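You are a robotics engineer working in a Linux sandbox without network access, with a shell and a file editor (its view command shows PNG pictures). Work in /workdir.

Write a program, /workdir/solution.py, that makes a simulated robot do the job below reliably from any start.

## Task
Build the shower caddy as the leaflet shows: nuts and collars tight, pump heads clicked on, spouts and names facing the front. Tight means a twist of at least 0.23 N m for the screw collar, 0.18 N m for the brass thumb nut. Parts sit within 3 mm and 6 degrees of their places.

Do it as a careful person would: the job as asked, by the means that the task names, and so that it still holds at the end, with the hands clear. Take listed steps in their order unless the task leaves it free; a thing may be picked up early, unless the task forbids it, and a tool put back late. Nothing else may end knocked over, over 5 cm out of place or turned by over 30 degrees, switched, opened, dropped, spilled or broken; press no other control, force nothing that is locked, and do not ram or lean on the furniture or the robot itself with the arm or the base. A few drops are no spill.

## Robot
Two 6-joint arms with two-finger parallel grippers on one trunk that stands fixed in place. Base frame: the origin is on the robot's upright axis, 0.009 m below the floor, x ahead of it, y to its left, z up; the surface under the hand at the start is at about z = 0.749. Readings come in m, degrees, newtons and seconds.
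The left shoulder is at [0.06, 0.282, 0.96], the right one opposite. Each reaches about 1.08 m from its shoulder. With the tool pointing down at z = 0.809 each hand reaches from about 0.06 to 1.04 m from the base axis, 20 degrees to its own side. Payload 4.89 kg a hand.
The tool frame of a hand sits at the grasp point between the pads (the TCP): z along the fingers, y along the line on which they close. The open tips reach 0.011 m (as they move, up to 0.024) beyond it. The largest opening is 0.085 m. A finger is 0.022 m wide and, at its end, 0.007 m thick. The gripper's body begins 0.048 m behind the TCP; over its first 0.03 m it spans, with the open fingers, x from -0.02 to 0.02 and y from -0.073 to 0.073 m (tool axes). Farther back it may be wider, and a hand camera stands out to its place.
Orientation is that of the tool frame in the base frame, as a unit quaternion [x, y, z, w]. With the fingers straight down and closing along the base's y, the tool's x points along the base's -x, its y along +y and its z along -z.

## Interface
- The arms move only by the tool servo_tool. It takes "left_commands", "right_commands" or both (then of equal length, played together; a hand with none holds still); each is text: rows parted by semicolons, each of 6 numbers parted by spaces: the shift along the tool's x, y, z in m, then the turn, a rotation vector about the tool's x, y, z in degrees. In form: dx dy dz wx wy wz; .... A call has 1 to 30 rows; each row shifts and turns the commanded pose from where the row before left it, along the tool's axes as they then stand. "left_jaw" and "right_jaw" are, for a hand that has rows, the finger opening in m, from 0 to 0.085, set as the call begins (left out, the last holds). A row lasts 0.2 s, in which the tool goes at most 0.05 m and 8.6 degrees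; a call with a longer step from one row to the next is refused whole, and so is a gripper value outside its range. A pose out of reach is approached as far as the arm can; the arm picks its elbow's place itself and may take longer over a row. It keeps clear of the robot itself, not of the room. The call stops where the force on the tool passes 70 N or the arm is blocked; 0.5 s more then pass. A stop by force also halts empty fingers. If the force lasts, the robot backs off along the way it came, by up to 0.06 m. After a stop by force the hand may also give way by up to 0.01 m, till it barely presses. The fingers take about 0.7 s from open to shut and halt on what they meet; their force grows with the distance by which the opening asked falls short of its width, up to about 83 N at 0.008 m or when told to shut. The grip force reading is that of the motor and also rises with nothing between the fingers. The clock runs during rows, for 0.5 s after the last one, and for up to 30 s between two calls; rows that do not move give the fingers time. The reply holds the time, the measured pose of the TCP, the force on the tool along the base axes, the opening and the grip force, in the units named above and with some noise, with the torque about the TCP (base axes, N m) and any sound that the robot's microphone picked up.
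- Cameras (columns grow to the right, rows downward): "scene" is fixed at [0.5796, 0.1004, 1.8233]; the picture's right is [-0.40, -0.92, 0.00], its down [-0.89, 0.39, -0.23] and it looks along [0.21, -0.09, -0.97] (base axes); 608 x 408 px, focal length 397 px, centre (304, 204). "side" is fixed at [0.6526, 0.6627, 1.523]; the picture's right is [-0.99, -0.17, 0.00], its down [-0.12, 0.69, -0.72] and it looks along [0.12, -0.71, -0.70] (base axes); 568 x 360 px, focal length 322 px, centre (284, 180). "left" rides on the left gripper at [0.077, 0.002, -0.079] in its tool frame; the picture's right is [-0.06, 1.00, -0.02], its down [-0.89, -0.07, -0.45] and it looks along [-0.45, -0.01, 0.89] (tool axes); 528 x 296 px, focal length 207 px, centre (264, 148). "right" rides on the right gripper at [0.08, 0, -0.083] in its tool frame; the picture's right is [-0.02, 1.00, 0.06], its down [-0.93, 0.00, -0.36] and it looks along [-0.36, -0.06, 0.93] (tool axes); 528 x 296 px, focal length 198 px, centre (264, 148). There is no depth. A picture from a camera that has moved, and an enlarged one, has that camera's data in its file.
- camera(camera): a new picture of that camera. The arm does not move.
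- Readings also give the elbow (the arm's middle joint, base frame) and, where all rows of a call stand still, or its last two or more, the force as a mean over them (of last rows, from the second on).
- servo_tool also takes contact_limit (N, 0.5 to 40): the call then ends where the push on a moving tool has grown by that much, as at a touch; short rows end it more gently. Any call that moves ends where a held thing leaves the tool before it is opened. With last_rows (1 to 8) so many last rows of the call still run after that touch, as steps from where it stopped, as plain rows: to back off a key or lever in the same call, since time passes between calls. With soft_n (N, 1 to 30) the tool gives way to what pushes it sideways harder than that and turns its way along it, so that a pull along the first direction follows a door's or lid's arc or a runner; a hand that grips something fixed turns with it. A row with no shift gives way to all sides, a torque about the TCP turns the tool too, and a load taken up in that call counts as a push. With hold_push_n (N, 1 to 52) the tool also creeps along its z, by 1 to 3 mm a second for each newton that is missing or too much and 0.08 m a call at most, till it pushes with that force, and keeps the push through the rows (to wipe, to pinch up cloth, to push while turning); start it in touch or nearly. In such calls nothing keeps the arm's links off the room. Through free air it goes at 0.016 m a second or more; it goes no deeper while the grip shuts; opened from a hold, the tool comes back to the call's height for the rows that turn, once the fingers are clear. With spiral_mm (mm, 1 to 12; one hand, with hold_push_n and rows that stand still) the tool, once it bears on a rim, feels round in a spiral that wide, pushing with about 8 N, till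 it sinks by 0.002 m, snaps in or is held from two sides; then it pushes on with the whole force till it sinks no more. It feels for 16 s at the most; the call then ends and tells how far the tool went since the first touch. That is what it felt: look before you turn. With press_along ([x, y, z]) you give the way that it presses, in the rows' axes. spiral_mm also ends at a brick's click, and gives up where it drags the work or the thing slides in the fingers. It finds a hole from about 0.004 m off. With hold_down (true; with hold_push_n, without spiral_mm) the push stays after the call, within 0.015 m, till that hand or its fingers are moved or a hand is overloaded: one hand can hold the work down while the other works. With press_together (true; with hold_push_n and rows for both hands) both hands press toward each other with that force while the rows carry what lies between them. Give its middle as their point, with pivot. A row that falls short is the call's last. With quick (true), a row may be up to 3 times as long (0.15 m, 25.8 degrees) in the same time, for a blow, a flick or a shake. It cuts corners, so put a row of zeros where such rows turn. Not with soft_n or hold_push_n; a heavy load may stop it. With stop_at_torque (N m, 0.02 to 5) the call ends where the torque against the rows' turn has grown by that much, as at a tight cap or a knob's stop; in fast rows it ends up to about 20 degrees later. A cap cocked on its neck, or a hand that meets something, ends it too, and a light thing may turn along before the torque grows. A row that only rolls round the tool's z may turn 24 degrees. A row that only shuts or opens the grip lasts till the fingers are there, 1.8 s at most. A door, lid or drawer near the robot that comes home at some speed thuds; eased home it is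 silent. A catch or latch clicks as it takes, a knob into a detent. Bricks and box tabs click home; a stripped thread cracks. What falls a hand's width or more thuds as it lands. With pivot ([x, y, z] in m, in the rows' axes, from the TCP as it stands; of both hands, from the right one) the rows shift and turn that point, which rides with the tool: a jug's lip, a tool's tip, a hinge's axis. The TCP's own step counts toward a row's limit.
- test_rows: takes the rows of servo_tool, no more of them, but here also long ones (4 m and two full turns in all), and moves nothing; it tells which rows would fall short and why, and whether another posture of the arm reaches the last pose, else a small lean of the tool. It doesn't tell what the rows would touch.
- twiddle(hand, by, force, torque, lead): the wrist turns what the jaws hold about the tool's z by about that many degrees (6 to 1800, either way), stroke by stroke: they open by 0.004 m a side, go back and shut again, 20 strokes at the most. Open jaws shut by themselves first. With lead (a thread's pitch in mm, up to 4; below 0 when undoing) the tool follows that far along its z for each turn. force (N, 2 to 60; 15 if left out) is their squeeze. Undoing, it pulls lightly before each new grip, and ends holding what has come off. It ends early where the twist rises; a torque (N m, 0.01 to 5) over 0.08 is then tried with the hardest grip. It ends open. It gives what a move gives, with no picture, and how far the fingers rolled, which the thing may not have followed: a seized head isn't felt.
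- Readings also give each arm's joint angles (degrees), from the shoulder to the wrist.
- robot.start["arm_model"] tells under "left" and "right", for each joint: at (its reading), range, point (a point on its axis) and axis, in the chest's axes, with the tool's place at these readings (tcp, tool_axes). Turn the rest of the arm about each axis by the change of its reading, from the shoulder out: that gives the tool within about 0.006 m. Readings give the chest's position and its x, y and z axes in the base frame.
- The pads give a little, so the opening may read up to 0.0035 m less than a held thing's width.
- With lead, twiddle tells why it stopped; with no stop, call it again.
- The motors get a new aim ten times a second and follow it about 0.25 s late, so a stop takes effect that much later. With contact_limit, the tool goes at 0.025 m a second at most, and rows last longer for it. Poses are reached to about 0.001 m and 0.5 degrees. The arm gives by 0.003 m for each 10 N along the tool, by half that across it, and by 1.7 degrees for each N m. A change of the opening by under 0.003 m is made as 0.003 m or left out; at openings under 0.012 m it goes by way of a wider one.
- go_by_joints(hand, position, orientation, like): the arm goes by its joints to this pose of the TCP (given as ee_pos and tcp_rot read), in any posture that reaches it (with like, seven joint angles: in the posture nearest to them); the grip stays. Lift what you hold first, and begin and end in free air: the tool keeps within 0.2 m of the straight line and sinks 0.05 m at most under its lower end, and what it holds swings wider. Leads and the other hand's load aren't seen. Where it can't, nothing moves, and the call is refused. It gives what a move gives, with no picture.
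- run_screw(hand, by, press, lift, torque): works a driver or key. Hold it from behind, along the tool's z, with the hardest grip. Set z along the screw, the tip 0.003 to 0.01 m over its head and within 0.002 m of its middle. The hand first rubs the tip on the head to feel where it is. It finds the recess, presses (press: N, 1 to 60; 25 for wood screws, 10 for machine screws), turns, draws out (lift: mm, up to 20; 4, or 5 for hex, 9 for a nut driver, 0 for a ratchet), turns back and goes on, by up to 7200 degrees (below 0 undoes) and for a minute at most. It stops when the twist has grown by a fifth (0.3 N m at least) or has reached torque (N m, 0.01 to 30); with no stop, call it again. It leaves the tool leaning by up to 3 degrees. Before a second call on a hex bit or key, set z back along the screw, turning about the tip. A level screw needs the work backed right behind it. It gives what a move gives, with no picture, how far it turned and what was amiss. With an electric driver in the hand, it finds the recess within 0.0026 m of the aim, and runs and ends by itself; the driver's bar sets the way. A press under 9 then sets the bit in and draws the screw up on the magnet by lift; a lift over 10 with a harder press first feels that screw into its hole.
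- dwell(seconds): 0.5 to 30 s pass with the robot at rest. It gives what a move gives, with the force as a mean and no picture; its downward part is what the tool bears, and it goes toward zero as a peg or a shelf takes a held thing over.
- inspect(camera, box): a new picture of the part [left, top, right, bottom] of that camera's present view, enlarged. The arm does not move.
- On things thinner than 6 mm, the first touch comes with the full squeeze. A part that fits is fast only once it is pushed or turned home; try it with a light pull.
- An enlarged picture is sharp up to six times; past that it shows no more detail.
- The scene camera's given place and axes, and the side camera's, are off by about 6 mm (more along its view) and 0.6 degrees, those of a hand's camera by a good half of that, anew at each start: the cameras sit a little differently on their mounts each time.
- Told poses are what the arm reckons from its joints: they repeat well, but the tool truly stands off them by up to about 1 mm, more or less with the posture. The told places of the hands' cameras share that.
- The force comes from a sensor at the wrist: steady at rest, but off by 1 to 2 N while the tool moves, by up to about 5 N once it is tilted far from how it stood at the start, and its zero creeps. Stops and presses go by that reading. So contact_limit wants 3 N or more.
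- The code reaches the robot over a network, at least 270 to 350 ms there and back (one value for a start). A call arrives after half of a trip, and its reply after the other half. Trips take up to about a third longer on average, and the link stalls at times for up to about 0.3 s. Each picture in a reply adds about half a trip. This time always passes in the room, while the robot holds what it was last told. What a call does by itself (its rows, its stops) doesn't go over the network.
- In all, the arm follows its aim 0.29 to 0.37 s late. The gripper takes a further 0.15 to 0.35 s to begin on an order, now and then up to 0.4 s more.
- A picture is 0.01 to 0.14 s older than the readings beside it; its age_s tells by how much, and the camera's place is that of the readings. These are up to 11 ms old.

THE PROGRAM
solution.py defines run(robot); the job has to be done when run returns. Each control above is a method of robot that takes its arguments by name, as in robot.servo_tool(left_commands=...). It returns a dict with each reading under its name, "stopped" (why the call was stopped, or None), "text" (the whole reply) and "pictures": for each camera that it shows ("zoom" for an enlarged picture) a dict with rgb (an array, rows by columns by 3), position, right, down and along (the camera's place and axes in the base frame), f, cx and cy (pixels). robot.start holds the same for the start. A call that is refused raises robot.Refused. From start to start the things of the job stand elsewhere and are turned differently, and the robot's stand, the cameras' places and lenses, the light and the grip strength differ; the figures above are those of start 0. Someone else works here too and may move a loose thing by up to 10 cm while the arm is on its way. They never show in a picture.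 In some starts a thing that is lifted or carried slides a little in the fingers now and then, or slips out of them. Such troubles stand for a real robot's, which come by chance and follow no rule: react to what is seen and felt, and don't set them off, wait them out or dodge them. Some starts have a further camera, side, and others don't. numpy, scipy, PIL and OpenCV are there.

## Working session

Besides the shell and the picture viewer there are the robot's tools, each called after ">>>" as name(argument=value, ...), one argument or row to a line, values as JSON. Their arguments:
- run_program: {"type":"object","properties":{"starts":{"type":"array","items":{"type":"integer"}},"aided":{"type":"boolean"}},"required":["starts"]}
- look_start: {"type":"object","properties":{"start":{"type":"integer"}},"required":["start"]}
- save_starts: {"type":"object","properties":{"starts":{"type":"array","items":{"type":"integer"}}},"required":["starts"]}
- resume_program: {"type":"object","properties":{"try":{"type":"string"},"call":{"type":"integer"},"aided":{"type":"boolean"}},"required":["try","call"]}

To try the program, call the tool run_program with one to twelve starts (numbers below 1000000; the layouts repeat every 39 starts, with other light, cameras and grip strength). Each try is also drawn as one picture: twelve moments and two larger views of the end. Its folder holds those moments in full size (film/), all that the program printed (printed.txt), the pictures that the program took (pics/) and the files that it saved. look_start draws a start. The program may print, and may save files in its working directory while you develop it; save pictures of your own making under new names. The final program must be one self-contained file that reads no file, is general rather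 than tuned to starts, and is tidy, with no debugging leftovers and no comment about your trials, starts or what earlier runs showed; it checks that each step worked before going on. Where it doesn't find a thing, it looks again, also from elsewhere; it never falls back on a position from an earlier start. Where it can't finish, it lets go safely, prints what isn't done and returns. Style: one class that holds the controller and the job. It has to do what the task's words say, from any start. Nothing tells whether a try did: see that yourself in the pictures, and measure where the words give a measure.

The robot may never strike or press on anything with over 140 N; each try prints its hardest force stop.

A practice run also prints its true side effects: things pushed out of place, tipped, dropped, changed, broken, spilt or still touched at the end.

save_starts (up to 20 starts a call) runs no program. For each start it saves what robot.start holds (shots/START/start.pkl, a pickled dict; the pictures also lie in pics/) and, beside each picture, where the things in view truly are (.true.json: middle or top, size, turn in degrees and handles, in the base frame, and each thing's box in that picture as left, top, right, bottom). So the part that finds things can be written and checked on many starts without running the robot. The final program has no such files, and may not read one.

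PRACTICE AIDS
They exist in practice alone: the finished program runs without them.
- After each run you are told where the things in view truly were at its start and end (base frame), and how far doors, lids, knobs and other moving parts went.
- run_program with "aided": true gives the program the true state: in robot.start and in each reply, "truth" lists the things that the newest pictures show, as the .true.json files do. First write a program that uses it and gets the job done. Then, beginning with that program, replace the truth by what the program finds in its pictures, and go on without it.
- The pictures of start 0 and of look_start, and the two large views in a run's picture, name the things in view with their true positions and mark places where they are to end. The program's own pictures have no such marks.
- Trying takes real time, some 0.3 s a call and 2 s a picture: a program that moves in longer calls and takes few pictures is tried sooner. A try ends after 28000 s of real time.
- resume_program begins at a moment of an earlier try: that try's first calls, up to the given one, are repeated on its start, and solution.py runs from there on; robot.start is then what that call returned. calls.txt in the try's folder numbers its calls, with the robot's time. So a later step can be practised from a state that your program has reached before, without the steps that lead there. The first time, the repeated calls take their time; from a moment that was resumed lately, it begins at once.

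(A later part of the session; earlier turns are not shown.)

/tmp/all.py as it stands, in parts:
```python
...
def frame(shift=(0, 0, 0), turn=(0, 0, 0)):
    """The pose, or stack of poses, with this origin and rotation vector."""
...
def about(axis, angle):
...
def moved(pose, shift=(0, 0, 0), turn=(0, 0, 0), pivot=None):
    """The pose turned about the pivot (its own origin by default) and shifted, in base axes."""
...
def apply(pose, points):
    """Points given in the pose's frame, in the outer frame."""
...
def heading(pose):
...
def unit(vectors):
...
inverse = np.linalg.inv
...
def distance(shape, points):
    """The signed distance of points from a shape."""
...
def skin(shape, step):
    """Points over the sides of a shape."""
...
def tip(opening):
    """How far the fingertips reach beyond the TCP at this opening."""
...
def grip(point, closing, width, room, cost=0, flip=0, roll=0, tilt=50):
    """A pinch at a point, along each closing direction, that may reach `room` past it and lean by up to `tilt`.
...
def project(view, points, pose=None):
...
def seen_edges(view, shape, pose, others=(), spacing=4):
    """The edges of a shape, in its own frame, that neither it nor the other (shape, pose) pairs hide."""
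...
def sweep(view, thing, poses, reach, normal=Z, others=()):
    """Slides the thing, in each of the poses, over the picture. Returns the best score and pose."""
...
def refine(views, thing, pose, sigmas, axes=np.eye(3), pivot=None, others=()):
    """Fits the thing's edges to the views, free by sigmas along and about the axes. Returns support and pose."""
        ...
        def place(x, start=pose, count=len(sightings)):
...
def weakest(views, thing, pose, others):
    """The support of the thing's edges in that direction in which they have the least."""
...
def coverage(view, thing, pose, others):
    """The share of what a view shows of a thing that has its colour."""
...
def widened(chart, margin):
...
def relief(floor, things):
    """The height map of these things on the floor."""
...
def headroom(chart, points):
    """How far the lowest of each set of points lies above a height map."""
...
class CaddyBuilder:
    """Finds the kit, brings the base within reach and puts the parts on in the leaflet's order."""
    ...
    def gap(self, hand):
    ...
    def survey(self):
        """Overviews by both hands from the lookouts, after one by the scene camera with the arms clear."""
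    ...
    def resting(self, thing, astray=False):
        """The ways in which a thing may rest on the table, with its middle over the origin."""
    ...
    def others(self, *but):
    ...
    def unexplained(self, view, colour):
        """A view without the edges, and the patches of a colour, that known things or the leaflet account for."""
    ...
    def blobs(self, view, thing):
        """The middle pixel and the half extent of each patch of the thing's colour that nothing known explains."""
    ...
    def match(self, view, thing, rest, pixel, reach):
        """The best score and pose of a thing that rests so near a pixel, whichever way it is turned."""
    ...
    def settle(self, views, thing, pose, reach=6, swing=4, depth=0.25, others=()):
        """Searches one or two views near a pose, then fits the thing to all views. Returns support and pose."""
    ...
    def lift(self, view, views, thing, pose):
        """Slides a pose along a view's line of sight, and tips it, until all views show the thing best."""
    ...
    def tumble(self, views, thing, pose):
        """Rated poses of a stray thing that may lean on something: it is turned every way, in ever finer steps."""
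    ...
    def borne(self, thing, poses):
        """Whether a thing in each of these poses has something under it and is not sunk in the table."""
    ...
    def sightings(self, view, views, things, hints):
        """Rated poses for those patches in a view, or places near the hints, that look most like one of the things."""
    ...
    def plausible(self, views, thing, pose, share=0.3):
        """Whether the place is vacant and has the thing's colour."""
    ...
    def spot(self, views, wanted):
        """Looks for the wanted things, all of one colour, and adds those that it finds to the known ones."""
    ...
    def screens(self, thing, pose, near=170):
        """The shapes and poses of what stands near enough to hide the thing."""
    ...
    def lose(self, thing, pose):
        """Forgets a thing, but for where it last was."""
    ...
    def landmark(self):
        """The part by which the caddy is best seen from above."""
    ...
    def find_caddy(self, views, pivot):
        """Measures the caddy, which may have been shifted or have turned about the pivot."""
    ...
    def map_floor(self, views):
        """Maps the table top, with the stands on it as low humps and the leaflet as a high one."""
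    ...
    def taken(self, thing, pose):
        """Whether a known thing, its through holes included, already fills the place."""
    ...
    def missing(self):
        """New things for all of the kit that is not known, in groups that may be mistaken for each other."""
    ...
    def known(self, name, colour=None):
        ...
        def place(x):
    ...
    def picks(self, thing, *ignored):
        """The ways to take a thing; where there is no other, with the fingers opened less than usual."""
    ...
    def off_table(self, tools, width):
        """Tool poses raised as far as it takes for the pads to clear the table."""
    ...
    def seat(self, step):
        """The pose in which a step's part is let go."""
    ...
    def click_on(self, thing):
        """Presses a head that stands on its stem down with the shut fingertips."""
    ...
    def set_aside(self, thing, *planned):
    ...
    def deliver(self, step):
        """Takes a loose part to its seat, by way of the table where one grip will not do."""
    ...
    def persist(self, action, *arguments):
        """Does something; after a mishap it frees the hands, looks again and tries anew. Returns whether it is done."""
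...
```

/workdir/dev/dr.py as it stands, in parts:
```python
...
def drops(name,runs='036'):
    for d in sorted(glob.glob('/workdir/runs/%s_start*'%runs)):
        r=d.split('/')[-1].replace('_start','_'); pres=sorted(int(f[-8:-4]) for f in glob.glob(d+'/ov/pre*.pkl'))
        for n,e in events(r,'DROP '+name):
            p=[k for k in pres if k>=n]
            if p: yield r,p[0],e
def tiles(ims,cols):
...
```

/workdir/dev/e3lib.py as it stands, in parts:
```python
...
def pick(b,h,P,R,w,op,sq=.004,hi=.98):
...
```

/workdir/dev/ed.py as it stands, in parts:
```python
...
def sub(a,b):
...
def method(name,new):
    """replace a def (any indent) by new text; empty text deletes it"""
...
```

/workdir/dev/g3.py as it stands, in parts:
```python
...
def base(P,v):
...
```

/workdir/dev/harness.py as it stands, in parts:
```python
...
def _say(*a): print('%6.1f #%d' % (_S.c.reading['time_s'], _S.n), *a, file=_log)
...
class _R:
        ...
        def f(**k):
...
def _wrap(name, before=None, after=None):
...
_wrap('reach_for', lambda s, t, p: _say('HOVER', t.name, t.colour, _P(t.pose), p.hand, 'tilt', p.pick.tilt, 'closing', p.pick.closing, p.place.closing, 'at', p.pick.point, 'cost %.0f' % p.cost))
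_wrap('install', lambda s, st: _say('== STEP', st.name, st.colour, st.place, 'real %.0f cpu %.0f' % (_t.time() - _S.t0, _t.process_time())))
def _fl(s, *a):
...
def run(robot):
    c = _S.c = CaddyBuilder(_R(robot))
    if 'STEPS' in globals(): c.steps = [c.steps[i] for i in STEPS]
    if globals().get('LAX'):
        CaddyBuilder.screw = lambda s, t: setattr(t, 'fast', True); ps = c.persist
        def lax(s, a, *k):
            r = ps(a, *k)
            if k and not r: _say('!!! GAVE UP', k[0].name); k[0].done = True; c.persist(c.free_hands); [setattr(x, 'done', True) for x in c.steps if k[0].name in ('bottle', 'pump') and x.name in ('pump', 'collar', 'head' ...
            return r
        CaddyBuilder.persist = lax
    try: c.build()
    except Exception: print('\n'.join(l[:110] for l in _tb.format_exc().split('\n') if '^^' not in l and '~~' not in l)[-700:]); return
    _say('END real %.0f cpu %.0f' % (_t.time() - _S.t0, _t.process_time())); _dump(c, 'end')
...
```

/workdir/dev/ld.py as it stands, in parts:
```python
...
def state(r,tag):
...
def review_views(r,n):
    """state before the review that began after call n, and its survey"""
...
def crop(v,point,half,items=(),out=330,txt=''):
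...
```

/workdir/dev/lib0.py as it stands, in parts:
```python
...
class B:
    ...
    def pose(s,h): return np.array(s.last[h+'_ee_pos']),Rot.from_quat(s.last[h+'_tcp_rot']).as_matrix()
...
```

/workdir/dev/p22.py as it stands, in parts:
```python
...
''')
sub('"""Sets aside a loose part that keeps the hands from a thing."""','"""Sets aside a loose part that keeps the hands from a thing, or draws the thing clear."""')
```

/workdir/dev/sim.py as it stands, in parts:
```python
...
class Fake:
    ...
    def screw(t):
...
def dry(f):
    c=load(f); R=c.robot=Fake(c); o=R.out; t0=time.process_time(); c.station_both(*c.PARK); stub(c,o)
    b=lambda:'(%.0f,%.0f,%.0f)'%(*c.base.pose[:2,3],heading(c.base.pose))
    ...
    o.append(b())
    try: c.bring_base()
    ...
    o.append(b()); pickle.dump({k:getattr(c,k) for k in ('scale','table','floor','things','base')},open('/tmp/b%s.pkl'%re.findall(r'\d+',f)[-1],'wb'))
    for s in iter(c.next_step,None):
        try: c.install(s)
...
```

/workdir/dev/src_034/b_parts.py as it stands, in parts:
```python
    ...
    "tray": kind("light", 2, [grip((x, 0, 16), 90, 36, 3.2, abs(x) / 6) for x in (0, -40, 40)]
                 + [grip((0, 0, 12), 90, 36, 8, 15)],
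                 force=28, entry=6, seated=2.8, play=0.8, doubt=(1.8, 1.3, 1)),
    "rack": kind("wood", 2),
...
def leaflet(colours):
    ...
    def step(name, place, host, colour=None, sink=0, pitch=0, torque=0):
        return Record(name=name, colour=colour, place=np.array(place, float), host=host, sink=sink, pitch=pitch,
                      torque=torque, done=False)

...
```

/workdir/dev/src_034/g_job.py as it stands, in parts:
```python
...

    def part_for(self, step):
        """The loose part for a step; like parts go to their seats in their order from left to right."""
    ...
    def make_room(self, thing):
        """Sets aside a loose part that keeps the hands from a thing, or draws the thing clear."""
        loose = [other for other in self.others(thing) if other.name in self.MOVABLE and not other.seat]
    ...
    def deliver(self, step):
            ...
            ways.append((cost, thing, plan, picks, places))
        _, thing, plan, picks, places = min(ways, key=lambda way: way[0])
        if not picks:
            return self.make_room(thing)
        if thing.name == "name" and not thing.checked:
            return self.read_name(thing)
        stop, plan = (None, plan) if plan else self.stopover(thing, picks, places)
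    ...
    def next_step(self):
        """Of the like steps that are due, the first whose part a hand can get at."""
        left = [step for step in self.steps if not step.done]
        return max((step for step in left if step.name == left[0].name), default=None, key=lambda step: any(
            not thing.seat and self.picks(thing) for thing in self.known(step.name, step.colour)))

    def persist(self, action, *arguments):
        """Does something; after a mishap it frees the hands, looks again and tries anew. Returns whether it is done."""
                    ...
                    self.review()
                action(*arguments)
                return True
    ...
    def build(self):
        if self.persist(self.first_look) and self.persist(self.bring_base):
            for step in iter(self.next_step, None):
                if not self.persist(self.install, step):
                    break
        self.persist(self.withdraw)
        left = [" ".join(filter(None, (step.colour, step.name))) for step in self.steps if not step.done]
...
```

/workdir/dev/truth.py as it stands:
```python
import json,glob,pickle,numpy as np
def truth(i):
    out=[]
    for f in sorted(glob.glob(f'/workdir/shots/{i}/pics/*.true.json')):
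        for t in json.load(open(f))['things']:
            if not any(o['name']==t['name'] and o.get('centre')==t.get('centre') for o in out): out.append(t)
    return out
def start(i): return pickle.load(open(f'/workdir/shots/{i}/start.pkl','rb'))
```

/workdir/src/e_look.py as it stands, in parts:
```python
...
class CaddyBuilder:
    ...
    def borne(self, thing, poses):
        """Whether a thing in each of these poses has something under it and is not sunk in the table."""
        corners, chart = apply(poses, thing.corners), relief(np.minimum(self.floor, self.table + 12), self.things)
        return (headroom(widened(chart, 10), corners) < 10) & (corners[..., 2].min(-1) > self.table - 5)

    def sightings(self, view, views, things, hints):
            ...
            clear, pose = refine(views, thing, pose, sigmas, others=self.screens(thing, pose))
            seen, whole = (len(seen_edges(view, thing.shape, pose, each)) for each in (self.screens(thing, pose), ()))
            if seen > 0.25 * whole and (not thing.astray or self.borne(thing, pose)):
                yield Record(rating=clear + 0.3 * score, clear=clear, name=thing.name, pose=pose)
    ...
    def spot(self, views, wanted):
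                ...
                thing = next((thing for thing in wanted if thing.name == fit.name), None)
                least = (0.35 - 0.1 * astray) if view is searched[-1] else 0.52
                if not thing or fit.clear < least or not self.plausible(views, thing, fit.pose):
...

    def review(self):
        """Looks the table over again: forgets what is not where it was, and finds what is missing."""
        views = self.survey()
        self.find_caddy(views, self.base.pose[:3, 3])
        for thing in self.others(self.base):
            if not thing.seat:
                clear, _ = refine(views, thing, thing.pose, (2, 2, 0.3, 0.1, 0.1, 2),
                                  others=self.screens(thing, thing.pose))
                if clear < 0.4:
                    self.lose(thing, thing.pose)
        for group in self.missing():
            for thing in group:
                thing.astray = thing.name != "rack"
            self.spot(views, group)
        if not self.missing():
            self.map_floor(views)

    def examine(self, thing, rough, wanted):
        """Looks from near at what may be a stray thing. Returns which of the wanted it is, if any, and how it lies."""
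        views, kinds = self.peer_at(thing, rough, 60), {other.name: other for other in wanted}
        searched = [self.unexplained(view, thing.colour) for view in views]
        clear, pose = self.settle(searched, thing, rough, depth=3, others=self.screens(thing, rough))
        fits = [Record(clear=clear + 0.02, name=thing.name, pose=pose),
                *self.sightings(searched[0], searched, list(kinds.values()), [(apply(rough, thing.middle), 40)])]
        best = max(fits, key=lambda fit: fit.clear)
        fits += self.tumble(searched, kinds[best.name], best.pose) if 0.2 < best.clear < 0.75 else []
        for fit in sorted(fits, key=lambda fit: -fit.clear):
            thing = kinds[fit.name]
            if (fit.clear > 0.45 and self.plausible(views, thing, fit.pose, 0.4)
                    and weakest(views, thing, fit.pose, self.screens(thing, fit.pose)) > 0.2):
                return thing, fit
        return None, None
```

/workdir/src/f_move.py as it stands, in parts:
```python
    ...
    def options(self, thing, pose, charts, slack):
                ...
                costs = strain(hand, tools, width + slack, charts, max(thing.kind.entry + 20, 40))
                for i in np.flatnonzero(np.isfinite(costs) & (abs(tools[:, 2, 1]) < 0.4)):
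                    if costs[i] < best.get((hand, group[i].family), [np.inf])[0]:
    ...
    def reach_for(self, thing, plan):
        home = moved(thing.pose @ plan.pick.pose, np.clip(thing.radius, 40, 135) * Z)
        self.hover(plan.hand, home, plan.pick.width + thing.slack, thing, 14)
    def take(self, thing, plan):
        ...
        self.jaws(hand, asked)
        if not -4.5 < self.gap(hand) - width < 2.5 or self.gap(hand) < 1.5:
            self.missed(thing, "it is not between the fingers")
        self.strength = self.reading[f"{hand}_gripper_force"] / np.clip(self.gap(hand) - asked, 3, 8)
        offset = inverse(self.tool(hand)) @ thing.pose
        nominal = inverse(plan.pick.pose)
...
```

```bash
cd /workdir/dev; cp -r ../src src_036
cat > p33.py <<'E'
from ed import *
method('tumble','''
    def rolled(self, views, thing, pose):
        """Rated poses of a long thing near a pose, rolled about its length as when one side rests on something."""
        middle = apply(pose, thing.middle)
        for roll in range(-45, 46, 10) if thing.name in self.LONG else ():
            poses = frame(middle) @ about(Z, heading(pose) + np.arange(-9, 10, 1.5)) @ about(X, roll) @ frame(-thing.middle)
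            _, guess = sweep(views[0], thing, poses, 45, others=views[0].blockers)
            _, guess = refine(views[:1], thing, guess, (3, 3, 0.3, 1, 3, 3), guess[:3, :3])
            guess = self.lift(views[0], views, thing, guess)
            clear, guess = refine(views, thing, guess, (3, 3, 3, 6, 6, 4), others=self.screens(thing, guess))
            if self.borne(thing, guess) and guess[2, 2] > 0.6:
                yield Record(clear=clear - 0.03, name=thing.name, pose=guess)
''')
sub('''        best = max(fits, key=lambda fit: fit.clear)
        fits += self.tumble(searched, kinds[best.name], best.pose) if 0.2 < best.clear < 0.75 else []
        for fit in sorted(fits, key=lambda fit: -fit.clear):
            thing = kinds[fit.name]
            if (fit.clear > 0.45 and self.plausible(views, thing, fit.pose, 0.4)
                    and weakest(views, thing, fit.pose, self.screens(thing, fit.pose)) > 0.2):
                return thing, fit
''','''        for fit in fits:
            fit.weakest = weakest(views, kinds[fit.name], fit.pose, self.screens(thing, fit.pose))
        for fit in sorted(fits, key=lambda fit: -fit.clear - fit.weakest * (fit.name in self.LONG)):
            if fit.clear > 0.45 and fit.weakest > 0.2 and self.plausible(views, kinds[fit.name], fit.pose, 0.4):
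                return kinds[fit.name], fit
''')
sub('''        fits = [Record(clear=clear + 0.02, name=thing.name, pose=pose),
''','''        fits = [Record(clear=clear + 0.02, name=thing.name, pose=pose), *self.rolled(searched, thing, rough),
''')
sub('''                 + [grip((0, 0, 12), 90, 36, 8, 15)],
''','''                 + [grip((0, 0, 12), 90, 36, 8, 15)] + [grip((0, y, 15), 90, 2, 4, 150) for y in (-17, 17)],
''')
sub('''(abs(tools[:, 2, 1]) < 0.4)):''','''(abs(tools[:, 2, 1]) < (0.4 if width > 3 else 0.72))):''')
sub('''        if not -4.5 < self.gap(hand) - width < 2.5 or self.gap(hand) < 1.5:
''','''        if not -4.5 < self.gap(hand) - width < 2.5 or self.gap(hand) < 1.5 < width / 2:
''')
sub('''/ np.clip(self.gap(hand) - asked, 3, 8)
''','''/ np.clip(self.gap(hand) - asked if asked > 0 else 8, 3, 8)
''')
method('review','''
    def review(self):
        """Looks the table over again, and the seats too as long as the lock plate does not hold the parts in them."""
        views = self.survey()
        self.find_caddy(views, self.base.pose[:3, 3])
        self.recount(views, [thing for thing in self.others(self.base) if not thing.seat])
        if not self.missing() and self.landmark() is self.base:
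            self.recount(views, [thing for thing in self.things if thing.seat and self.exposed(views[0], thing, thing.pose, 0.5)])
        if not self.missing():
            self.map_floor(views)

    def recount(self, views, things):
        """Forgets those of the things that are not where they were, and looks for all that is missing."""
        for thing in things:
            clear, _ = refine(views, thing, thing.pose, (2, 2, 0.3, 0.1, 0.1, 2), others=self.screens(thing, thing.pose))
            if clear < (0.3 if thing.seat else 0.4):
                self.lose(thing, thing.pose)
        for group in self.missing():
            for thing in group:
                thing.astray = thing.name != "rack"
            self.spot(views, group)

    def exposed(self, view, thing, pose, share):
        """Whether other things leave more than this share of a thing's edges in view."""
        seen, whole = (len(seen_edges(view, thing.shape, pose, each)) for each in (self.screens(thing, pose), ()))
        return seen > share * whole
''')
sub('''            seen, whole = (len(seen_edges(view, thing.shape, pose, each)) for each in (self.screens(thing, pose), ()))
            if seen > 0.25 * whole and (not''','''            if self.exposed(view, thing, pose, 0.25) and (not''')
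E
python3 p33.py; time python3 ex.py 4 036_103:92,96,307 036_112:93 036_118:80,126 036_133:92,137 036_138:202,244 036_139:93 036_105:80; cat rv.py
```

```text
036_103:92 tray 5s -> tray 0.56 [846.  40. 752.] tilt 34 weakest 0.65 picks 0 []
036_103:96 tray 5s -> tray 0.59 [847.  39. 751.] tilt 35 weakest 0.73 picks 0 []
036_103:307 tray 5s -> tray 0.55 [847.  40. 751.] tilt 34 weakest 0.69 picks 0 []
036_112:93 tray 5s -> tray 0.62 [764. -29. 753.] tilt 26 weakest 0.90 picks 76 [2]
036_118:80 tray 5s -> tray 0.58 [765. -29. 750.] tilt 28 weakest 0.77 picks 32 [2]
036_118:126 tray 5s -> tray 0.52 [766. -29. 747.] tilt 33 weakest 0.68 picks 15 [2]
036_133:92 tray 5s -> tray 0.65 [773. 128. 756.] tilt 36 weakest 0.75 picks 12 [2]
036_133:137 tray 5s -> tray 0.67 [774. 128. 754.] tilt 36 weakest 0.68 picks 14 [2]
036_138:202 tray 5s -> tray 0.50 [851. 126. 749.] tilt 24 weakest 0.68 picks 14 [2]
036_138:244 tray 5s -> tray 0.51 [850. 126. 751.] tilt 24 weakest 0.75 picks 14 [2]
036_139:93 tray 5s -> tray 0.80 [752. -70. 768.] tilt 1 weakest 0.63 picks 250 [2, 36]
036_105:80 tray 5s -> tray 0.78 [ 759. -137.  769.] tilt 1 weakest 0.78 picks 250 [2, 36]
# offline reviews: rv.py run:n ...
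from ld import *
import multiprocessing as mp
def go(a):
    r,n=a.split(':'); c,V=review_views(r,int(n)); out=[a]; t0=time.process_time(); c.survey=lambda:V
    if 'F' in os.environ: c.things=[t for t in c.things if not t.astray]
    def ex(t,rough,w):
        cl=refine([c.unexplained(v,t.colour) for v in V],t,rough,(1,)*6,others=c.screens(t,rough))[0]
        out.append('\n   %s %s z%s %.2f t%.0f'%(t.name,apply(rough,t.middle),rough[:3,2],cl,time.process_time()-t0))
        return (t,Record(pose=rough)) if cl>.5 else (None,None)
    c.examine=ex; c.review(); return ' '.join(out)+' missing %s cpu %.0f'%([t.name for g in c.missing() for t in g],time.process_time()-t0)
if __name__=='__main__':
    for r in mp.Pool(2).imap(go,sys.argv[1:]): print(r,flush=True)
real	0m31.199s
user	0m58.204s
sys	0m2.021s
```

```bash
cd /workdir/dev; sed -n 1,75p ../src/a_geometry.py; grep -n "off_table" ../src/*.py *.py | cut -c1-160
```

```text
"""Builds the shower caddy: tray, bottles, lock plate, nuts, pumps, collars, heads, name plates.

Every part has a small solid model. Parts are found by colour and outline and measured by fitting
the model's edges to the hand cameras' pictures. Grips and paths are planned over a height map.
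Lengths are in mm and angles in degrees; a pose is a 4x4 matrix in the robot's base frame.
"""
import itertools
from types import SimpleNamespace as Record

import cv2
import numpy as np
from scipy import ndimage
from scipy.spatial.transform import Rotation

X, Y, Z = np.eye(3)
HANDS = {"left": 1, "right": -1}


# ---------------------------------------------------------------- poses

def frame(shift=(0, 0, 0), turn=(0, 0, 0)):
    """The pose, or stack of poses, with this origin and rotation vector."""
    shift, turn = np.broadcast_arrays(np.asarray(shift, float), np.asarray(turn, float))
    pose = np.zeros(shift.shape[:-1] + (4, 4))
    axes = Rotation.from_rotvec(np.radians(turn).reshape(-1, 3)).as_matrix()
    pose[..., :3, :3] = axes.reshape(shift.shape[:-1] + (3, 3))
    pose[..., :3, 3] = shift
    pose[..., 3, 3] = 1
    return pose


def about(axis, angle):
    return frame(turn=np.multiply.outer(angle, axis))


def moved(pose, shift=(0, 0, 0), turn=(0, 0, 0), pivot=None):
    """The pose turned about the pivot (its own origin by default) and shifted, in base axes."""
    pivot = pose[..., :3, 3] if pivot is None else np.asarray(pivot)
    return frame(pivot + shift, turn) @ frame(-pivot) @ pose


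def apply(pose, points):
    """Points given in the pose's frame, in the outer frame."""
    if np.ndim(points) == 1:
        return pose[..., :3, :3] @ points + pose[..., :3, 3]
    return points @ np.swapaxes(pose[..., :3, :3], -1, -2) + pose[..., None, :3, 3]


def turn_between(a, b):
    """The rotation vector, in base axes, that turns pose a like pose b."""
    return np.degrees(Rotation.from_matrix(b[..., :3, :3] @ np.swapaxes(a[..., :3, :3], -1, -2)).as_rotvec())


def heading(pose):
    return np.degrees(np.arctan2(pose[..., 1, 0] - pose[..., 0, 1], pose[..., 0, 0] + pose[..., 1, 1]))


def lean(tool):
    return np.degrees(np.arccos(np.clip(-tool[..., 2, 2], -1, 1)))


def wrap(angle):
    return (angle + 180) % 360 - 180


def length(vectors):
    return np.linalg.norm(vectors, axis=-1)


def unit(vectors):
    return vectors / np.maximum(length(vectors), 1e-9)[..., None]


inverse = np.linalg.inv

../src/f_move.py:132:            tools = self.off_table(pose @ np.array([grasp.pose for grasp in group]), width)
../src/f_move.py:149:    def off_table(self, tools, width):
../src/f_move.py:200:        goal = self.off_table(moved(thing.pose, -doubt * Z) @ plan.pick.pose, width)
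p17.py:4:        goal = self.off_table(thing.pose @ plan.pick.pose, width)
p17.py:6:        goal = self.off_table(moved(thing.pose, -doubt * Z) @ plan.pick.pose, width)
p6.py:178:method('off_table','''
p6.py:179:    def off_table(self, tools, width):
p9.py:41:sub('''    def off_table(self''','''    def picks(self, thing):
p9.py:44:    def off_table(self''')
```

```bash
cd /workdir/dev; cat > p34.py <<'E'
from ed import *
method('off_table','''
    def gripping(self, pose, holds, width):
        """Tool poses for holds on a thing in a pose, raised as far as it takes for the pads to clear the table.

        The upper wall of a thing that has rolled is pinched more nearly level, which rights the thing.
        """
        tools = pose @ holds
        inward = tools[..., :3, 1] * np.sign(inverse(holds)[..., 1, 3:])
        sag = np.clip(-np.degrees(np.arcsin(inward[..., 2:])), 0, 25) * (width < 3)
        tools = moved(tools, turn=sag * unit(np.cross(inward, Z)), pivot=apply(tools, (tip(width) - 4) * Z))
        corners = np.array([(x, side * (width / 2 + 14), tip(width)) for x in (11, -11) for side in (1, -1)])
        lowest = apply(tools, corners)[..., 2].min(-1)
        return moved(tools, np.multiply.outer(np.clip(self.table + 0.8 - lowest, 0, 6), Z))
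''')
sub('self.off_table(pose @ np.array([grasp.pose for grasp in group]), width)','self.gripping(pose, np.array([grasp.pose for grasp in group]), width)')
sub('self.off_table(moved(thing.pose, -doubt * Z) @ plan.pick.pose, width)','self.gripping(moved(thing.pose, -doubt * Z), plan.pick.pose, width)')
sub('(0.4 if width > 3 else 0.72)','0.4')
sub('''        home = moved(thing.pose @ plan.pick.pose, np.clip''','''        home = moved(self.gripping(thing.pose, plan.pick.pose, plan.pick.width), np.clip''')
sub('''pitch=pitch,
                      torque=torque, done=False)''','''pitch=pitch,
                      torque=torque)''')
method('install','''
    def install(self):
        """Does the step that is due: of like steps, the first whose part a hand can get at."""
        left = self.left_to_do()
        step = max((step for step in left if step.name == left[0].name), key=lambda step: bool(self.seated(step)) or any(
            not thing.seat and self.picks(thing) for thing in self.known(step.name, step.colour)))
        for _ in range(7):
            if not self.seated(step):
                self.deliver(step)
        thing = self.seated(step)
        if not thing:
            raise RuntimeError(f"the {step.name} does not get to its seat")
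        if step.pitch:
            self.screw(thing)
        elif step.sink and not thing.fast:
            self.click_on(thing)
''')
method('next_step','')
sub('''    def part_for(self, step):''','''    def seated(self, step):
        return next((thing for thing in self.things if thing.seat is step), None)

    def left_to_do(self):
        return [step for step in self.steps if not self.seated(step) or step.sink and not self.seated(step).fast]

    def part_for(self, step):''')
sub('''            for step in iter(self.next_step, None):
                if not self.persist(self.install, step):
                    break
''','''            for _ in range(2 * len(self.steps)):
                if not self.left_to_do() or not self.persist(self.install):
                    break
''')
sub('''for step in self.steps if not step.done]
        print''','''for step in self.left_to_do()]
        print''')
sub('''    def persist(self, action, *arguments):''','''    def persist(self, action):''')
sub('''action(*arguments)''','''action()''')
sub('''        _, thing, plan, picks, places = min(ways, key=lambda way: way[0])
''','''        _, thing, plan, picks, places = min(ways, key=lambda way: way[0])
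        for other in (other for other in self.others(thing) if other.astray):
            if distance(thing.shape, apply(inverse(self.seat(step)) @ other.pose, skin(other.shape, 8))).min() < 0:
                return self.set_aside(other)
''')
sub('''from a thing, or draws the thing clear."""''','''from a thing."""''')
E
python3 p34.py; python3 - <<'E'
s=open('/workdir/dev/harness.py').read()
s=s.replace("_wrap('install', lambda s, st: _say('== STEP', st.name, st.colour, st.place,","_wrap('install', lambda s: _say('== STEP', s.left_to_do()[0].name, s.left_to_do()[0].colour, s.left_to_do()[0].place,")
a=s.index("        def lax(s, a, *k):"); b=s.index("        CaddyBuilder.persist = lax")
s=s[:a]+'''        def lax(s, a):
            r = ps(a)
            if not r and a == c.install:
                k = c.left_to_do()[0]; _say('!!! GAVE UP', k.name); ps(c.free_hands)
                if k.name in ('tray', 'bottle', 'plate'): return False
                c.steps = [x for x in c.steps if x is not k and not (k.name == 'pump' and x.name in ('collar', 'head') and x.place[0] == k.place[0])]; return True
            return r
'''+s[b:]
open('/workdir/dev/harness.py','w').write(s)
E
cat sim.py | head -60; python3 ex.py 4 036_103:92 036_112:93 036_118:126 036_133:92 036_138:202
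```

```text
# kinematic dry run of the planner on a saved first look
from ld import *
import multiprocessing as mp
class Fake:
    class Refused(Exception): pass
    def __init__(s,c): s.c=c; s.t=0; s.out=[]
    def servo_tool(s,**k):
        c=s.c; r=dict(c.reading,stopped=None,text='snap')
        for h in HANDS:
            if h+'_commands' not in k: continue
            rows=np.array([[float(x) for x in a.split()] for a in k[h+'_commands'].split(';')]); T=c.tool(h); q=3 if k.get('quick') else 1
            for a in rows:
                assert length(a[:3])<=.05*q and length(a[3:])<=max(8.6*q,24*(length(a[3:5])<1e-3)),(a,k.keys())
                T=T@frame(1000*a[:3],a[3:]); p=posture(h,T)
                if p.span>816 or abs(p.spin)>174: s.out.append('[span %.0f spin %.0f]'%(p.span,p.spin))
            r[h+'_ee_pos']=T[:3,3]/1000; r[h+'_tcp_rot']=Rotation.from_matrix(T[:3,:3]).as_quat()
            if h+'_jaw' in k: r[h+'_finger_gap']=k[h+'_jaw'] or .013
        s.t+=.85+.2*len(rows); return r
def load(f):
    c=CaddyBuilder(Record(start=start(0))); d=pickle.load(open(f,'rb'))
    for k in ('scale','table','floor','things','base'): setattr(c,k,d[k])
    for t in c.things: vars(t).update(vars(c.new_thing(t.name,t.colour)),pose=t.pose)
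    return c
def stub(c,o):
    import ld; ld.refine=lambda v,t,p,*a,**k:(1,p); rng=np.random.default_rng(int(c.table*100))
    c.find_caddy=c.fit=c.check_grip=c.confirm=c.watch=lambda *a,**k:None
    c.close_up=lambda h,*a:Record(blockers=[],tool=c.tool(h),pose=c.tool(h)@c.mount[h],f=200,centre=np.array([264,148]),size=np.array([528,296]))
    def rn(t):
        t.checked=True
        if rng.random()<.5: t.pose=t.pose@about(Z,180); return True
    c.read_name=rn; tk=c.take
    def take(t,p):
        j=c.jaws; c.jaws=lambda h,w:j(h,p.pick.width); tk(t,p); c.jaws=j; c.strength=7; o.append('%s:%s%d(%.0f)'%(t.name[:3],p.hand[0],p.pick.tilt,p.cost))
    c.take=take
    def screw(t):
        h,g,arc=c.stroke_plan(t); o.append('~%s%d/%d'%(h[0],g.tilt,10*len(arc)-10)); c.fasten(t)
    c.screw=screw
def dry(f):
    c=load(f); R=c.robot=Fake(c); o=R.out; t0=time.process_time(); c.station_both(*c.PARK); stub(c,o)
    b=lambda:'(%.0f,%.0f,%.0f)'%(*c.base.pose[:2,3],heading(c.base.pose))
    hl=c.haul; c.haul=lambda g,p,l:(hl(g,p,l),o.append('HAUL%s^%.0f%s'%([int(q.pick.tilt) for q in p],l,b())))
    o.append(b())
    try: c.bring_base()
    except RuntimeError as e: o.append('!!'+str(e))
    o.append(b()); pickle.dump({k:getattr(c,k) for k in ('scale','table','floor','things','base')},open('/tmp/b%s.pkl'%re.findall(r'\d+',f)[-1],'wb'))
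    for s in iter(c.next_step,None):
        try: c.install(s)
        except (RuntimeError,ValueError) as e: o.append('!!'+str(e)[:40]); s.done=True
    return '%s t%.0f cpu%.0f '%(re.findall(r'\d+',f)[-1],R.t,time.process_time()-t0)+' '.join(o)
if __name__=='__main__':
    for r in mp.Pool(2).imap(dry,sys.argv[1:]): print(r,flush=True)
036_103:92 tray 5s -> tray 0.56 [846.  40. 752.] tilt 34 weakest 0.65 picks 34 [2]
036_112:93 tray 5s -> tray 0.62 [764. -29. 753.] tilt 26 weakest 0.90 picks 72 [2]
036_118:126 tray 5s -> tray 0.52 [766. -29. 747.] tilt 33 weakest 0.68 picks 64 [2]
036_133:92 tray 5s -> tray 0.65 [773. 128. 756.] tilt 36 weakest 0.75 picks 54 [2]
036_138:202 tray 4s -> tray 0.50 [851. 126. 749.] tilt 24 weakest 0.68 picks 38 [2]
```

```bash
cd /workdir/dev; sed -i 's/for s in iter(c.next_step,None):/while c.left_to_do():/; s/try: c.install(s)/try: c.install()/; s/; s.done=True$/; k=c.left_to_do()[0]; c.steps=[x for x in c.steps if x is not k]/' sim.py
cat > t31.py <<'E'
from ld import *
import multiprocessing as mp
def go(a):
    r,n=a
    try:
        c=state(r,'pre%04d'%n)
        if c.landmark() is not c.base or not any(t.seat for t in c.things): return ''
        c,V=review_views(r,n); c.find_caddy(V,c.base.pose[:3,3])
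    except Exception as e: return '%s:%d %r\n'%(r,n,e)
    return '%s:%d miss %s '%(r,n,[t.name for g in c.missing() for t in g])+' '.join('%s %.2f%s'%(t.name[0],refine(V,t,t.pose,(2,2,.3,.1,.1,2),others=c.screens(t,t.pose))[0],'' if c.exposed(V[0],t,t.pose,.5) else 'H') for t in c.things if t.seat and t.name in('tray','bottle'))+'\n'
jobs=[]
for d in sorted(glob.glob('/workdir/runs/0[23][0-9]_start*')):
    if int(d.split('/')[-1][:3])<25: continue
    jobs+=[(d.split('/')[-1].replace('_start','_'),int(f[-8:-4])) for f in sorted(glob.glob(d+'/ov/pre*.pkl'))]
for s in mp.Pool(2).imap(go,jobs): print(s,end='',flush=True)
E
timeout 560 python3 t31.py | cut -c1-110
```

```text
025_24:172 miss [] b 0.75 b 0.69 b 0.72 t 0.74
025_24:223 miss [] b 0.75 b 0.70 b 0.71 t 0.76
025_69:109 miss ['bottle'] t 0.81 b 0.76 b 0.69
025_69:147 miss ['bottle'] t 0.81 b 0.76 b 0.68
028_24:106 miss ['bottle'] b 0.75 b 0.72 t 0.74
028_24:181 miss [] b 0.75 b 0.66 t 0.74 b 0.72
028_24:234 miss [] b 0.76 b 0.71 t 0.74 b 0.74
028_24:287 miss [] b 0.76 b 0.68 t 0.74 b 0.73
028_25:146 miss ['bottle'] t 0.85 b 0.69 b 0.76
028_69:242 miss ['plate'] b 0.74 b 0.65 b 0.76 t 0.81
030_34:128 miss ['plate'] t 0.73 b 0.66 b 0.76 b 0.72
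030_34:166 miss ['plate'] t 0.72 b 0.64 b 0.76 b 0.76
030_34:204 miss ['plate'] t 0.74 b 0.65 b 0.74 b 0.75
034_101:203 FileNotFoundError(2, 'No such file or directory')
034_91:91 FileNotFoundError(2, 'No such file or directory')
034_94:233 miss [] t 0.77
034_94:329 miss ['plate'] b 0.75 b 0.82 b 0.71 t 0.76
034_99:213 FileNotFoundError(2, 'No such file or directory')
036_103:463 miss ['tray'] b 0.80
036_103:628 miss ['tray'] b 0.79
036_103:778 miss [] b 0.80
036_103:924 miss [] b 0.79
036_103:1070 miss [] b 0.79
036_103:1244 miss [] b 0.77 b 0.79
036_103:1286 miss [] b 0.75 b 0.80
036_103:1328 miss [] b 0.76 b 0.79
036_103:1372 miss ['plate'] b 0.75 b 0.79
036_104:655 miss ['tray', 'bottle'] b 0.57
036_104:703 miss ['bottle'] b 0.54
036_104:746 miss ['bottle'] b 0.62
036_104:784 miss ['bottle'] b 0.52
036_104:822 miss ['bottle'] b 0.61
036_104:862 miss ['bottle', 'bottle'] b 0.57
036_104:905 miss ['bottle', 'bottle'] b 0.59
036_104:948 miss ['bottle', 'bottle'] b 0.59
036_104:991 miss ['bottle', 'bottle'] b 0.57
036_104:1038 miss ['bottle'] b 0.59
036_104:1093 miss ['plate', 'bottle'] b 0.57
036_105:111 miss ['bottle'] t 0.79
036_105:232 miss ['plate'] b 0.78 b 0.78 t 0.78 b 0.67
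036_112:582 miss ['plate', 'bottle'] b 0.77 b 0.70
036_118:533 miss ['plate'] b 0.71 b 0.77 b 0.77
036_118:588 miss ['plate'] b 0.73 b 0.79 b 0.77
036_118:644 miss ['plate'] b 0.75 b 0.78 b 0.78
036_118:699 miss ['plate'] b 0.70 b 0.77 b 0.76
036_118:756 miss ['plate'] b 0.73 b 0.78 b 0.77
036_133:211 miss ['bottle'] t 0.79
036_133:371 miss [] t 0.80
036_133:409 miss ['bottle'] t 0.80
036_133:565 miss [] t 0.78
036_133:674 miss ['plate'] b 0.14 b 0.81 t 0.78 b 0.81
036_138:523 miss ['plate', 'tray'] b 0.78 b 0.68 b 0.66
036_138:583 miss ['plate'] b 0.77 b 0.69 b 0.65
036_138:621 miss ['plate'] b 0.79 b 0.68 b 0.67
036_138:659 miss ['plate'] b 0.79 b 0.69 b 0.67
036_138:697 miss ['plate'] b 0.79 b 0.65 b 0.67
036_139:124 miss ['bottle'] t 0.76
036_139:246 miss ['plate'] b 0.73 b 0.70 t 0.39 b 0.10
036_139:278 miss ['plate'] b 0.72 b 0.70 t 0.39 b 0.11
036_139:310 miss ['plate'] b 0.71 b 0.71 t 0.39 b 0.11
036_139:342 miss ['plate'] b 0.72 b 0.72 t 0.38 b 0.16
036_139:374 miss ['plate'] b 0.74 b 0.70 t 0.38 b 0.10
```

```bash
cd /workdir/dev; cat > t32.py <<'E'
from dr import *
r,n=sys.argv[1].split(':'); c,V=review_views(r,int(n)); c.find_caddy(V,c.base.pose[:3,3]); name=sys.argv[2]
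g=[g for g in c.missing() if g[0].name==name][0]
for t in g: t.astray=True
t=g[0]; S=[c.unexplained(v,t.colour) for v in V]; hints=[(l.spot,100) for l in c.lost]+[(c.base.pose[:3,3],170)]; F=[]
print('lost',[(l.name,np.round(l.spot)) for l in c.lost],'base',c.base.pose[:3,3],heading(c.base.pose))
for i,v in enumerate(S[:int(sys.argv[3])]):
    for f in c.sightings(v,S,[t],hints): f.i=i; F.append(f)
F.sort(key=lambda f:-f.rating); ims=[]
for f in F[:6]:
    print(f.i,'%.2f %.2f'%(f.rating,f.clear),apply(f.pose,t.middle).round(),'h%.0f'%heading(f.pose),f.pose[:3,2],'cov',np.array([coverage(v,t,f.pose,c.screens(t,f.pose)) for v in V]),c.taken(t,f.pose))
at=np.array(sys.argv[4].split(','),float) if len(sys.argv)>4 else apply(F[0].pose,t.middle)
tiles([crop(v,at,max(t.radius*1.2,100),[(t,f.pose) for f in F[:1]],400,str(i)) for i,v in enumerate(V[:4])],4)
E
python3 t32.py 036_139:246 plate 2
```

```text
lost [('tray', array([785., -56., 740.])), ('bottle', array([895., -22., 741.])), ('plate', array([859., -41., 741.]))] base [868.92 -38.93 741.16] -78.68175526555713
1 0.37 0.10 [756. -79. 771.] h101 [ 0.08 -0.14  0.99] cov [0.07 0.03 0.06 0.09 0.   0.08 0.13] False
```

View /workdir/view/a.png

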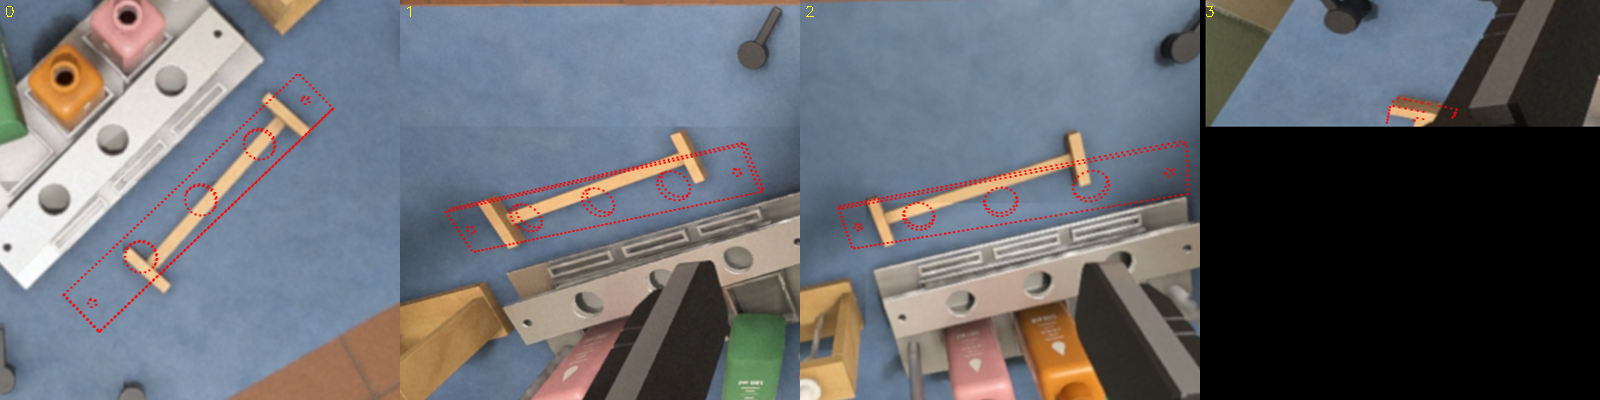

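```bash
cd /workdir/dev; cat > t33.py <<'E'
from dr import *
r,n=sys.argv[1].split(':'); c,V=review_views(r,int(n)); c.find_caddy(V,c.base.pose[:3,3]); name=sys.argv[2]
g=[g for g in c.missing() if g[0].name==name][0]
for t in g: t.astray=True
t=g[0]; S=[c.unexplained(v,t.colour) for v in V]; H=[(l.spot,100) for l in c.lost]+[(c.base.pose[:3,3],170)]
D=lambda p:'%s h%.0f z%s'%((apply(p,t.middle)-c.table*Z).round(),heading(p),p[:3,2].round(1))
for i in map(int,sys.argv[3].split(',')):
    v=S[i]; hints=[(project(v,np.array(p)),k) for p,k in H]
    G=sorted([c.match(v,t,rest,px,k) for px,k in [*hints,*c.blobs(v,t)] for rest in c.resting(t,True)],key=lambda g:-g[0])
    for sc,p in G[:7]:
        s='%d %.2f %s'%(i,sc,D(p)); cl,p=c.settle([v],t,p); s+=' | %.2f %s'%(cl,D(p)); p=c.lift(v,S,t,p); s+=' | '+D(p)
        _,p=refine(S,t,p,(3,3,3,6,6,4)); cl,p=refine(S,t,p,(3,3,3,6,6,4),others=c.screens(t,p)); print(s,'| %.2f'%cl,D(p),c.exposed(v,t,p,.25),c.borne(t,p))
E
python3 t33.py 036_139:246 plate 0
```

```text
0 0.32 [844. -43.   3.] h102 z[0. 0. 1.] | 0.23 [843. -45.   3.] h103 z[-0.  0.  1.] | [841. -44.  25.] h103 z[ 0. -0.  1.] | 0.22 [841. -43.  28.] h103 z[0. 0. 1.] True False
0 0.31 [844. -42.  16.] h102 z[0. 0. 1.] | 0.23 [842. -44.  16.] h103 z[-0.  0.  1.] | [841. -44.  25.] h103 z[ 0. -0.  1.] | 0.22 [841. -43.  28.] h103 z[0. 0. 1.] True False
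0 0.29 [845. -49.   3.] h102 z[0. 0. 1.] | 0.23 [843. -45.   3.] h103 z[-0.  0.  1.] | [841. -44.  25.] h103 z[ 0. -0.  1.] | 0.22 [841. -43.  28.] h103 z[0. 0. 1.] True False
0 0.29 [844. -49.   3.] h102 z[0. 0. 1.] | 0.23 [843. -45.   3.] h103 z[-0.  0.  1.] | [841. -44.  25.] h103 z[ 0. -0.  1.] | 0.22 [841. -43.  28.] h103 z[0. 0. 1.] True False
0 0.29 [842. -48.  16.] h102 z[0. 0. 1.] | 0.23 [842. -44.  16.] h103 z[-0.  0.  1.] | [841. -44.  25.] h103 z[ 0. -0.  1.] | 0.22 [841. -43.  28.] h103 z[0. 0. 1.] True False
0 0.29 [844. -49.  16.] h102 z[0. 0. 1.] | 0.23 [842. -44.  16.] h103 z[-0.  0.  1.] | [841. -44.  25.] h103 z[ 0. -0.  1.] | 0.22 [841. -43.  28.] h103 z[0. 0. 1.] True False
0 0.28 [843. -49.  16.] h102 z[0. 0. 1.] | 0.23 [842. -44.  16.] h103 z[-0.  0.  1.] | [841. -44.  25.] h103 z[ 0. -0.  1.] | 0.22 [841. -43.  28.] h103 z[0. 0. 1.] True False
```

```bash
cd /workdir/dev; cat > p35.py <<'E'
from ed import *
sub('''        corners, chart = apply(poses, thing.corners), relief(np.minimum(self.floor, self.table + 12), self.things)
        return (headroom(widened(chart, 10), corners) < 10) & (corners[..., 2].min(-1) > self.table - 5)''',
'''        points = apply(poses, np.vstack([thing.corners, thing.corners * (0.5, 0.5, 1)]))
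        chart = widened(relief(np.minimum(self.floor, self.table + 12), self.things), 10)
        return (headroom(chart, points) < 10) & (points[..., 2].min(-1) > self.table - 5)''')
sub('(0.35 - 0.1 * astray)','(0.35 - 0.15 * astray)')
sub('''            if fit.clear > 0.45 and fit.weakest > 0.2 and self.plausible(views, kinds[fit.name], fit.pose, 0.4):
''','''            share = 0.1 if fit.name == "plate" else 0.4  # The lock plate mirrors the bottles' colours.
            if fit.clear > 0.45 and fit.weakest > 0.2 and self.plausible(views, kinds[fit.name], fit.pose, share):
''')
E
python3 p35.py; python3 t32.py 036_139:246 plate 1; python3 dr.py pump; python3 dr.py name | cut -c1-100;  python3 dr.py pump >/dev/null
```

```text
lost [('tray', array([785., -56., 740.])), ('bottle', array([895., -22., 741.])), ('plate', array([859., -41., 741.]))] base [868.92 -38.93 741.16] -78.68175526555713
0 0.31 0.22 [841. -43. 769.] h103 [0. 0. 1.] cov [0.97 0.86 0.94 0.   0.65 0.54 0.65] True
0 0.31 0.22 [841. -43. 769.] h103 [0. 0. 1.] cov [0.97 0.86 0.94 0.   0.65 0.54 0.65] True
0 0.30 0.22 [841. -43. 769.] h103 [0. 0. 1.] cov [0.97 0.86 0.94 0.   0.65 0.53 0.65] True
0 0.30 0.22 [841. -43. 769.] h103 [0. 0. 1.] cov [0.97 0.86 0.94 0.   0.65 0.54 0.65] True
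0 0.30 0.22 [841. -43. 769.] h103 [-0.  0.  1.] cov [0.97 0.86 0.94 0.   0.65 0.53 0.65] True
0 0.30 0.22 [841. -43. 769.] h103 [0. 0. 1.] cov [0.97 0.85 0.94 0.   0.65 0.54 0.65] True
036_103 1523 DROP pump [951.  -21.2 870.4] h-110.0 t5.3
036_105 397 DROP pump [ 987.2 -347.1  873.6] h-109.9 t0.8
036_112 830 DROP pump [ 858.5 -196.2  858.9] h-117.5 t0.4
036_133 846 DROP pump [891.2  31.  892.3] h-95.1 t2.0
036_103 1920 DROP name [822.4 -67.5 766. ] h-85.8 t0.2
036_104 1998 DROP name [ 716.6 -225.4  776.6] h-94.4 t0.2
036_105 940 DROP name [ 698.1 -490.   767.7] h14.7 t0.3
036_112 1148 DROP name [ 666.4 -237.7  764.3] h126.6 t3.6
036_133 1330 DROP name [806.9  98.1 779.5] h-89.0 t0.4
```

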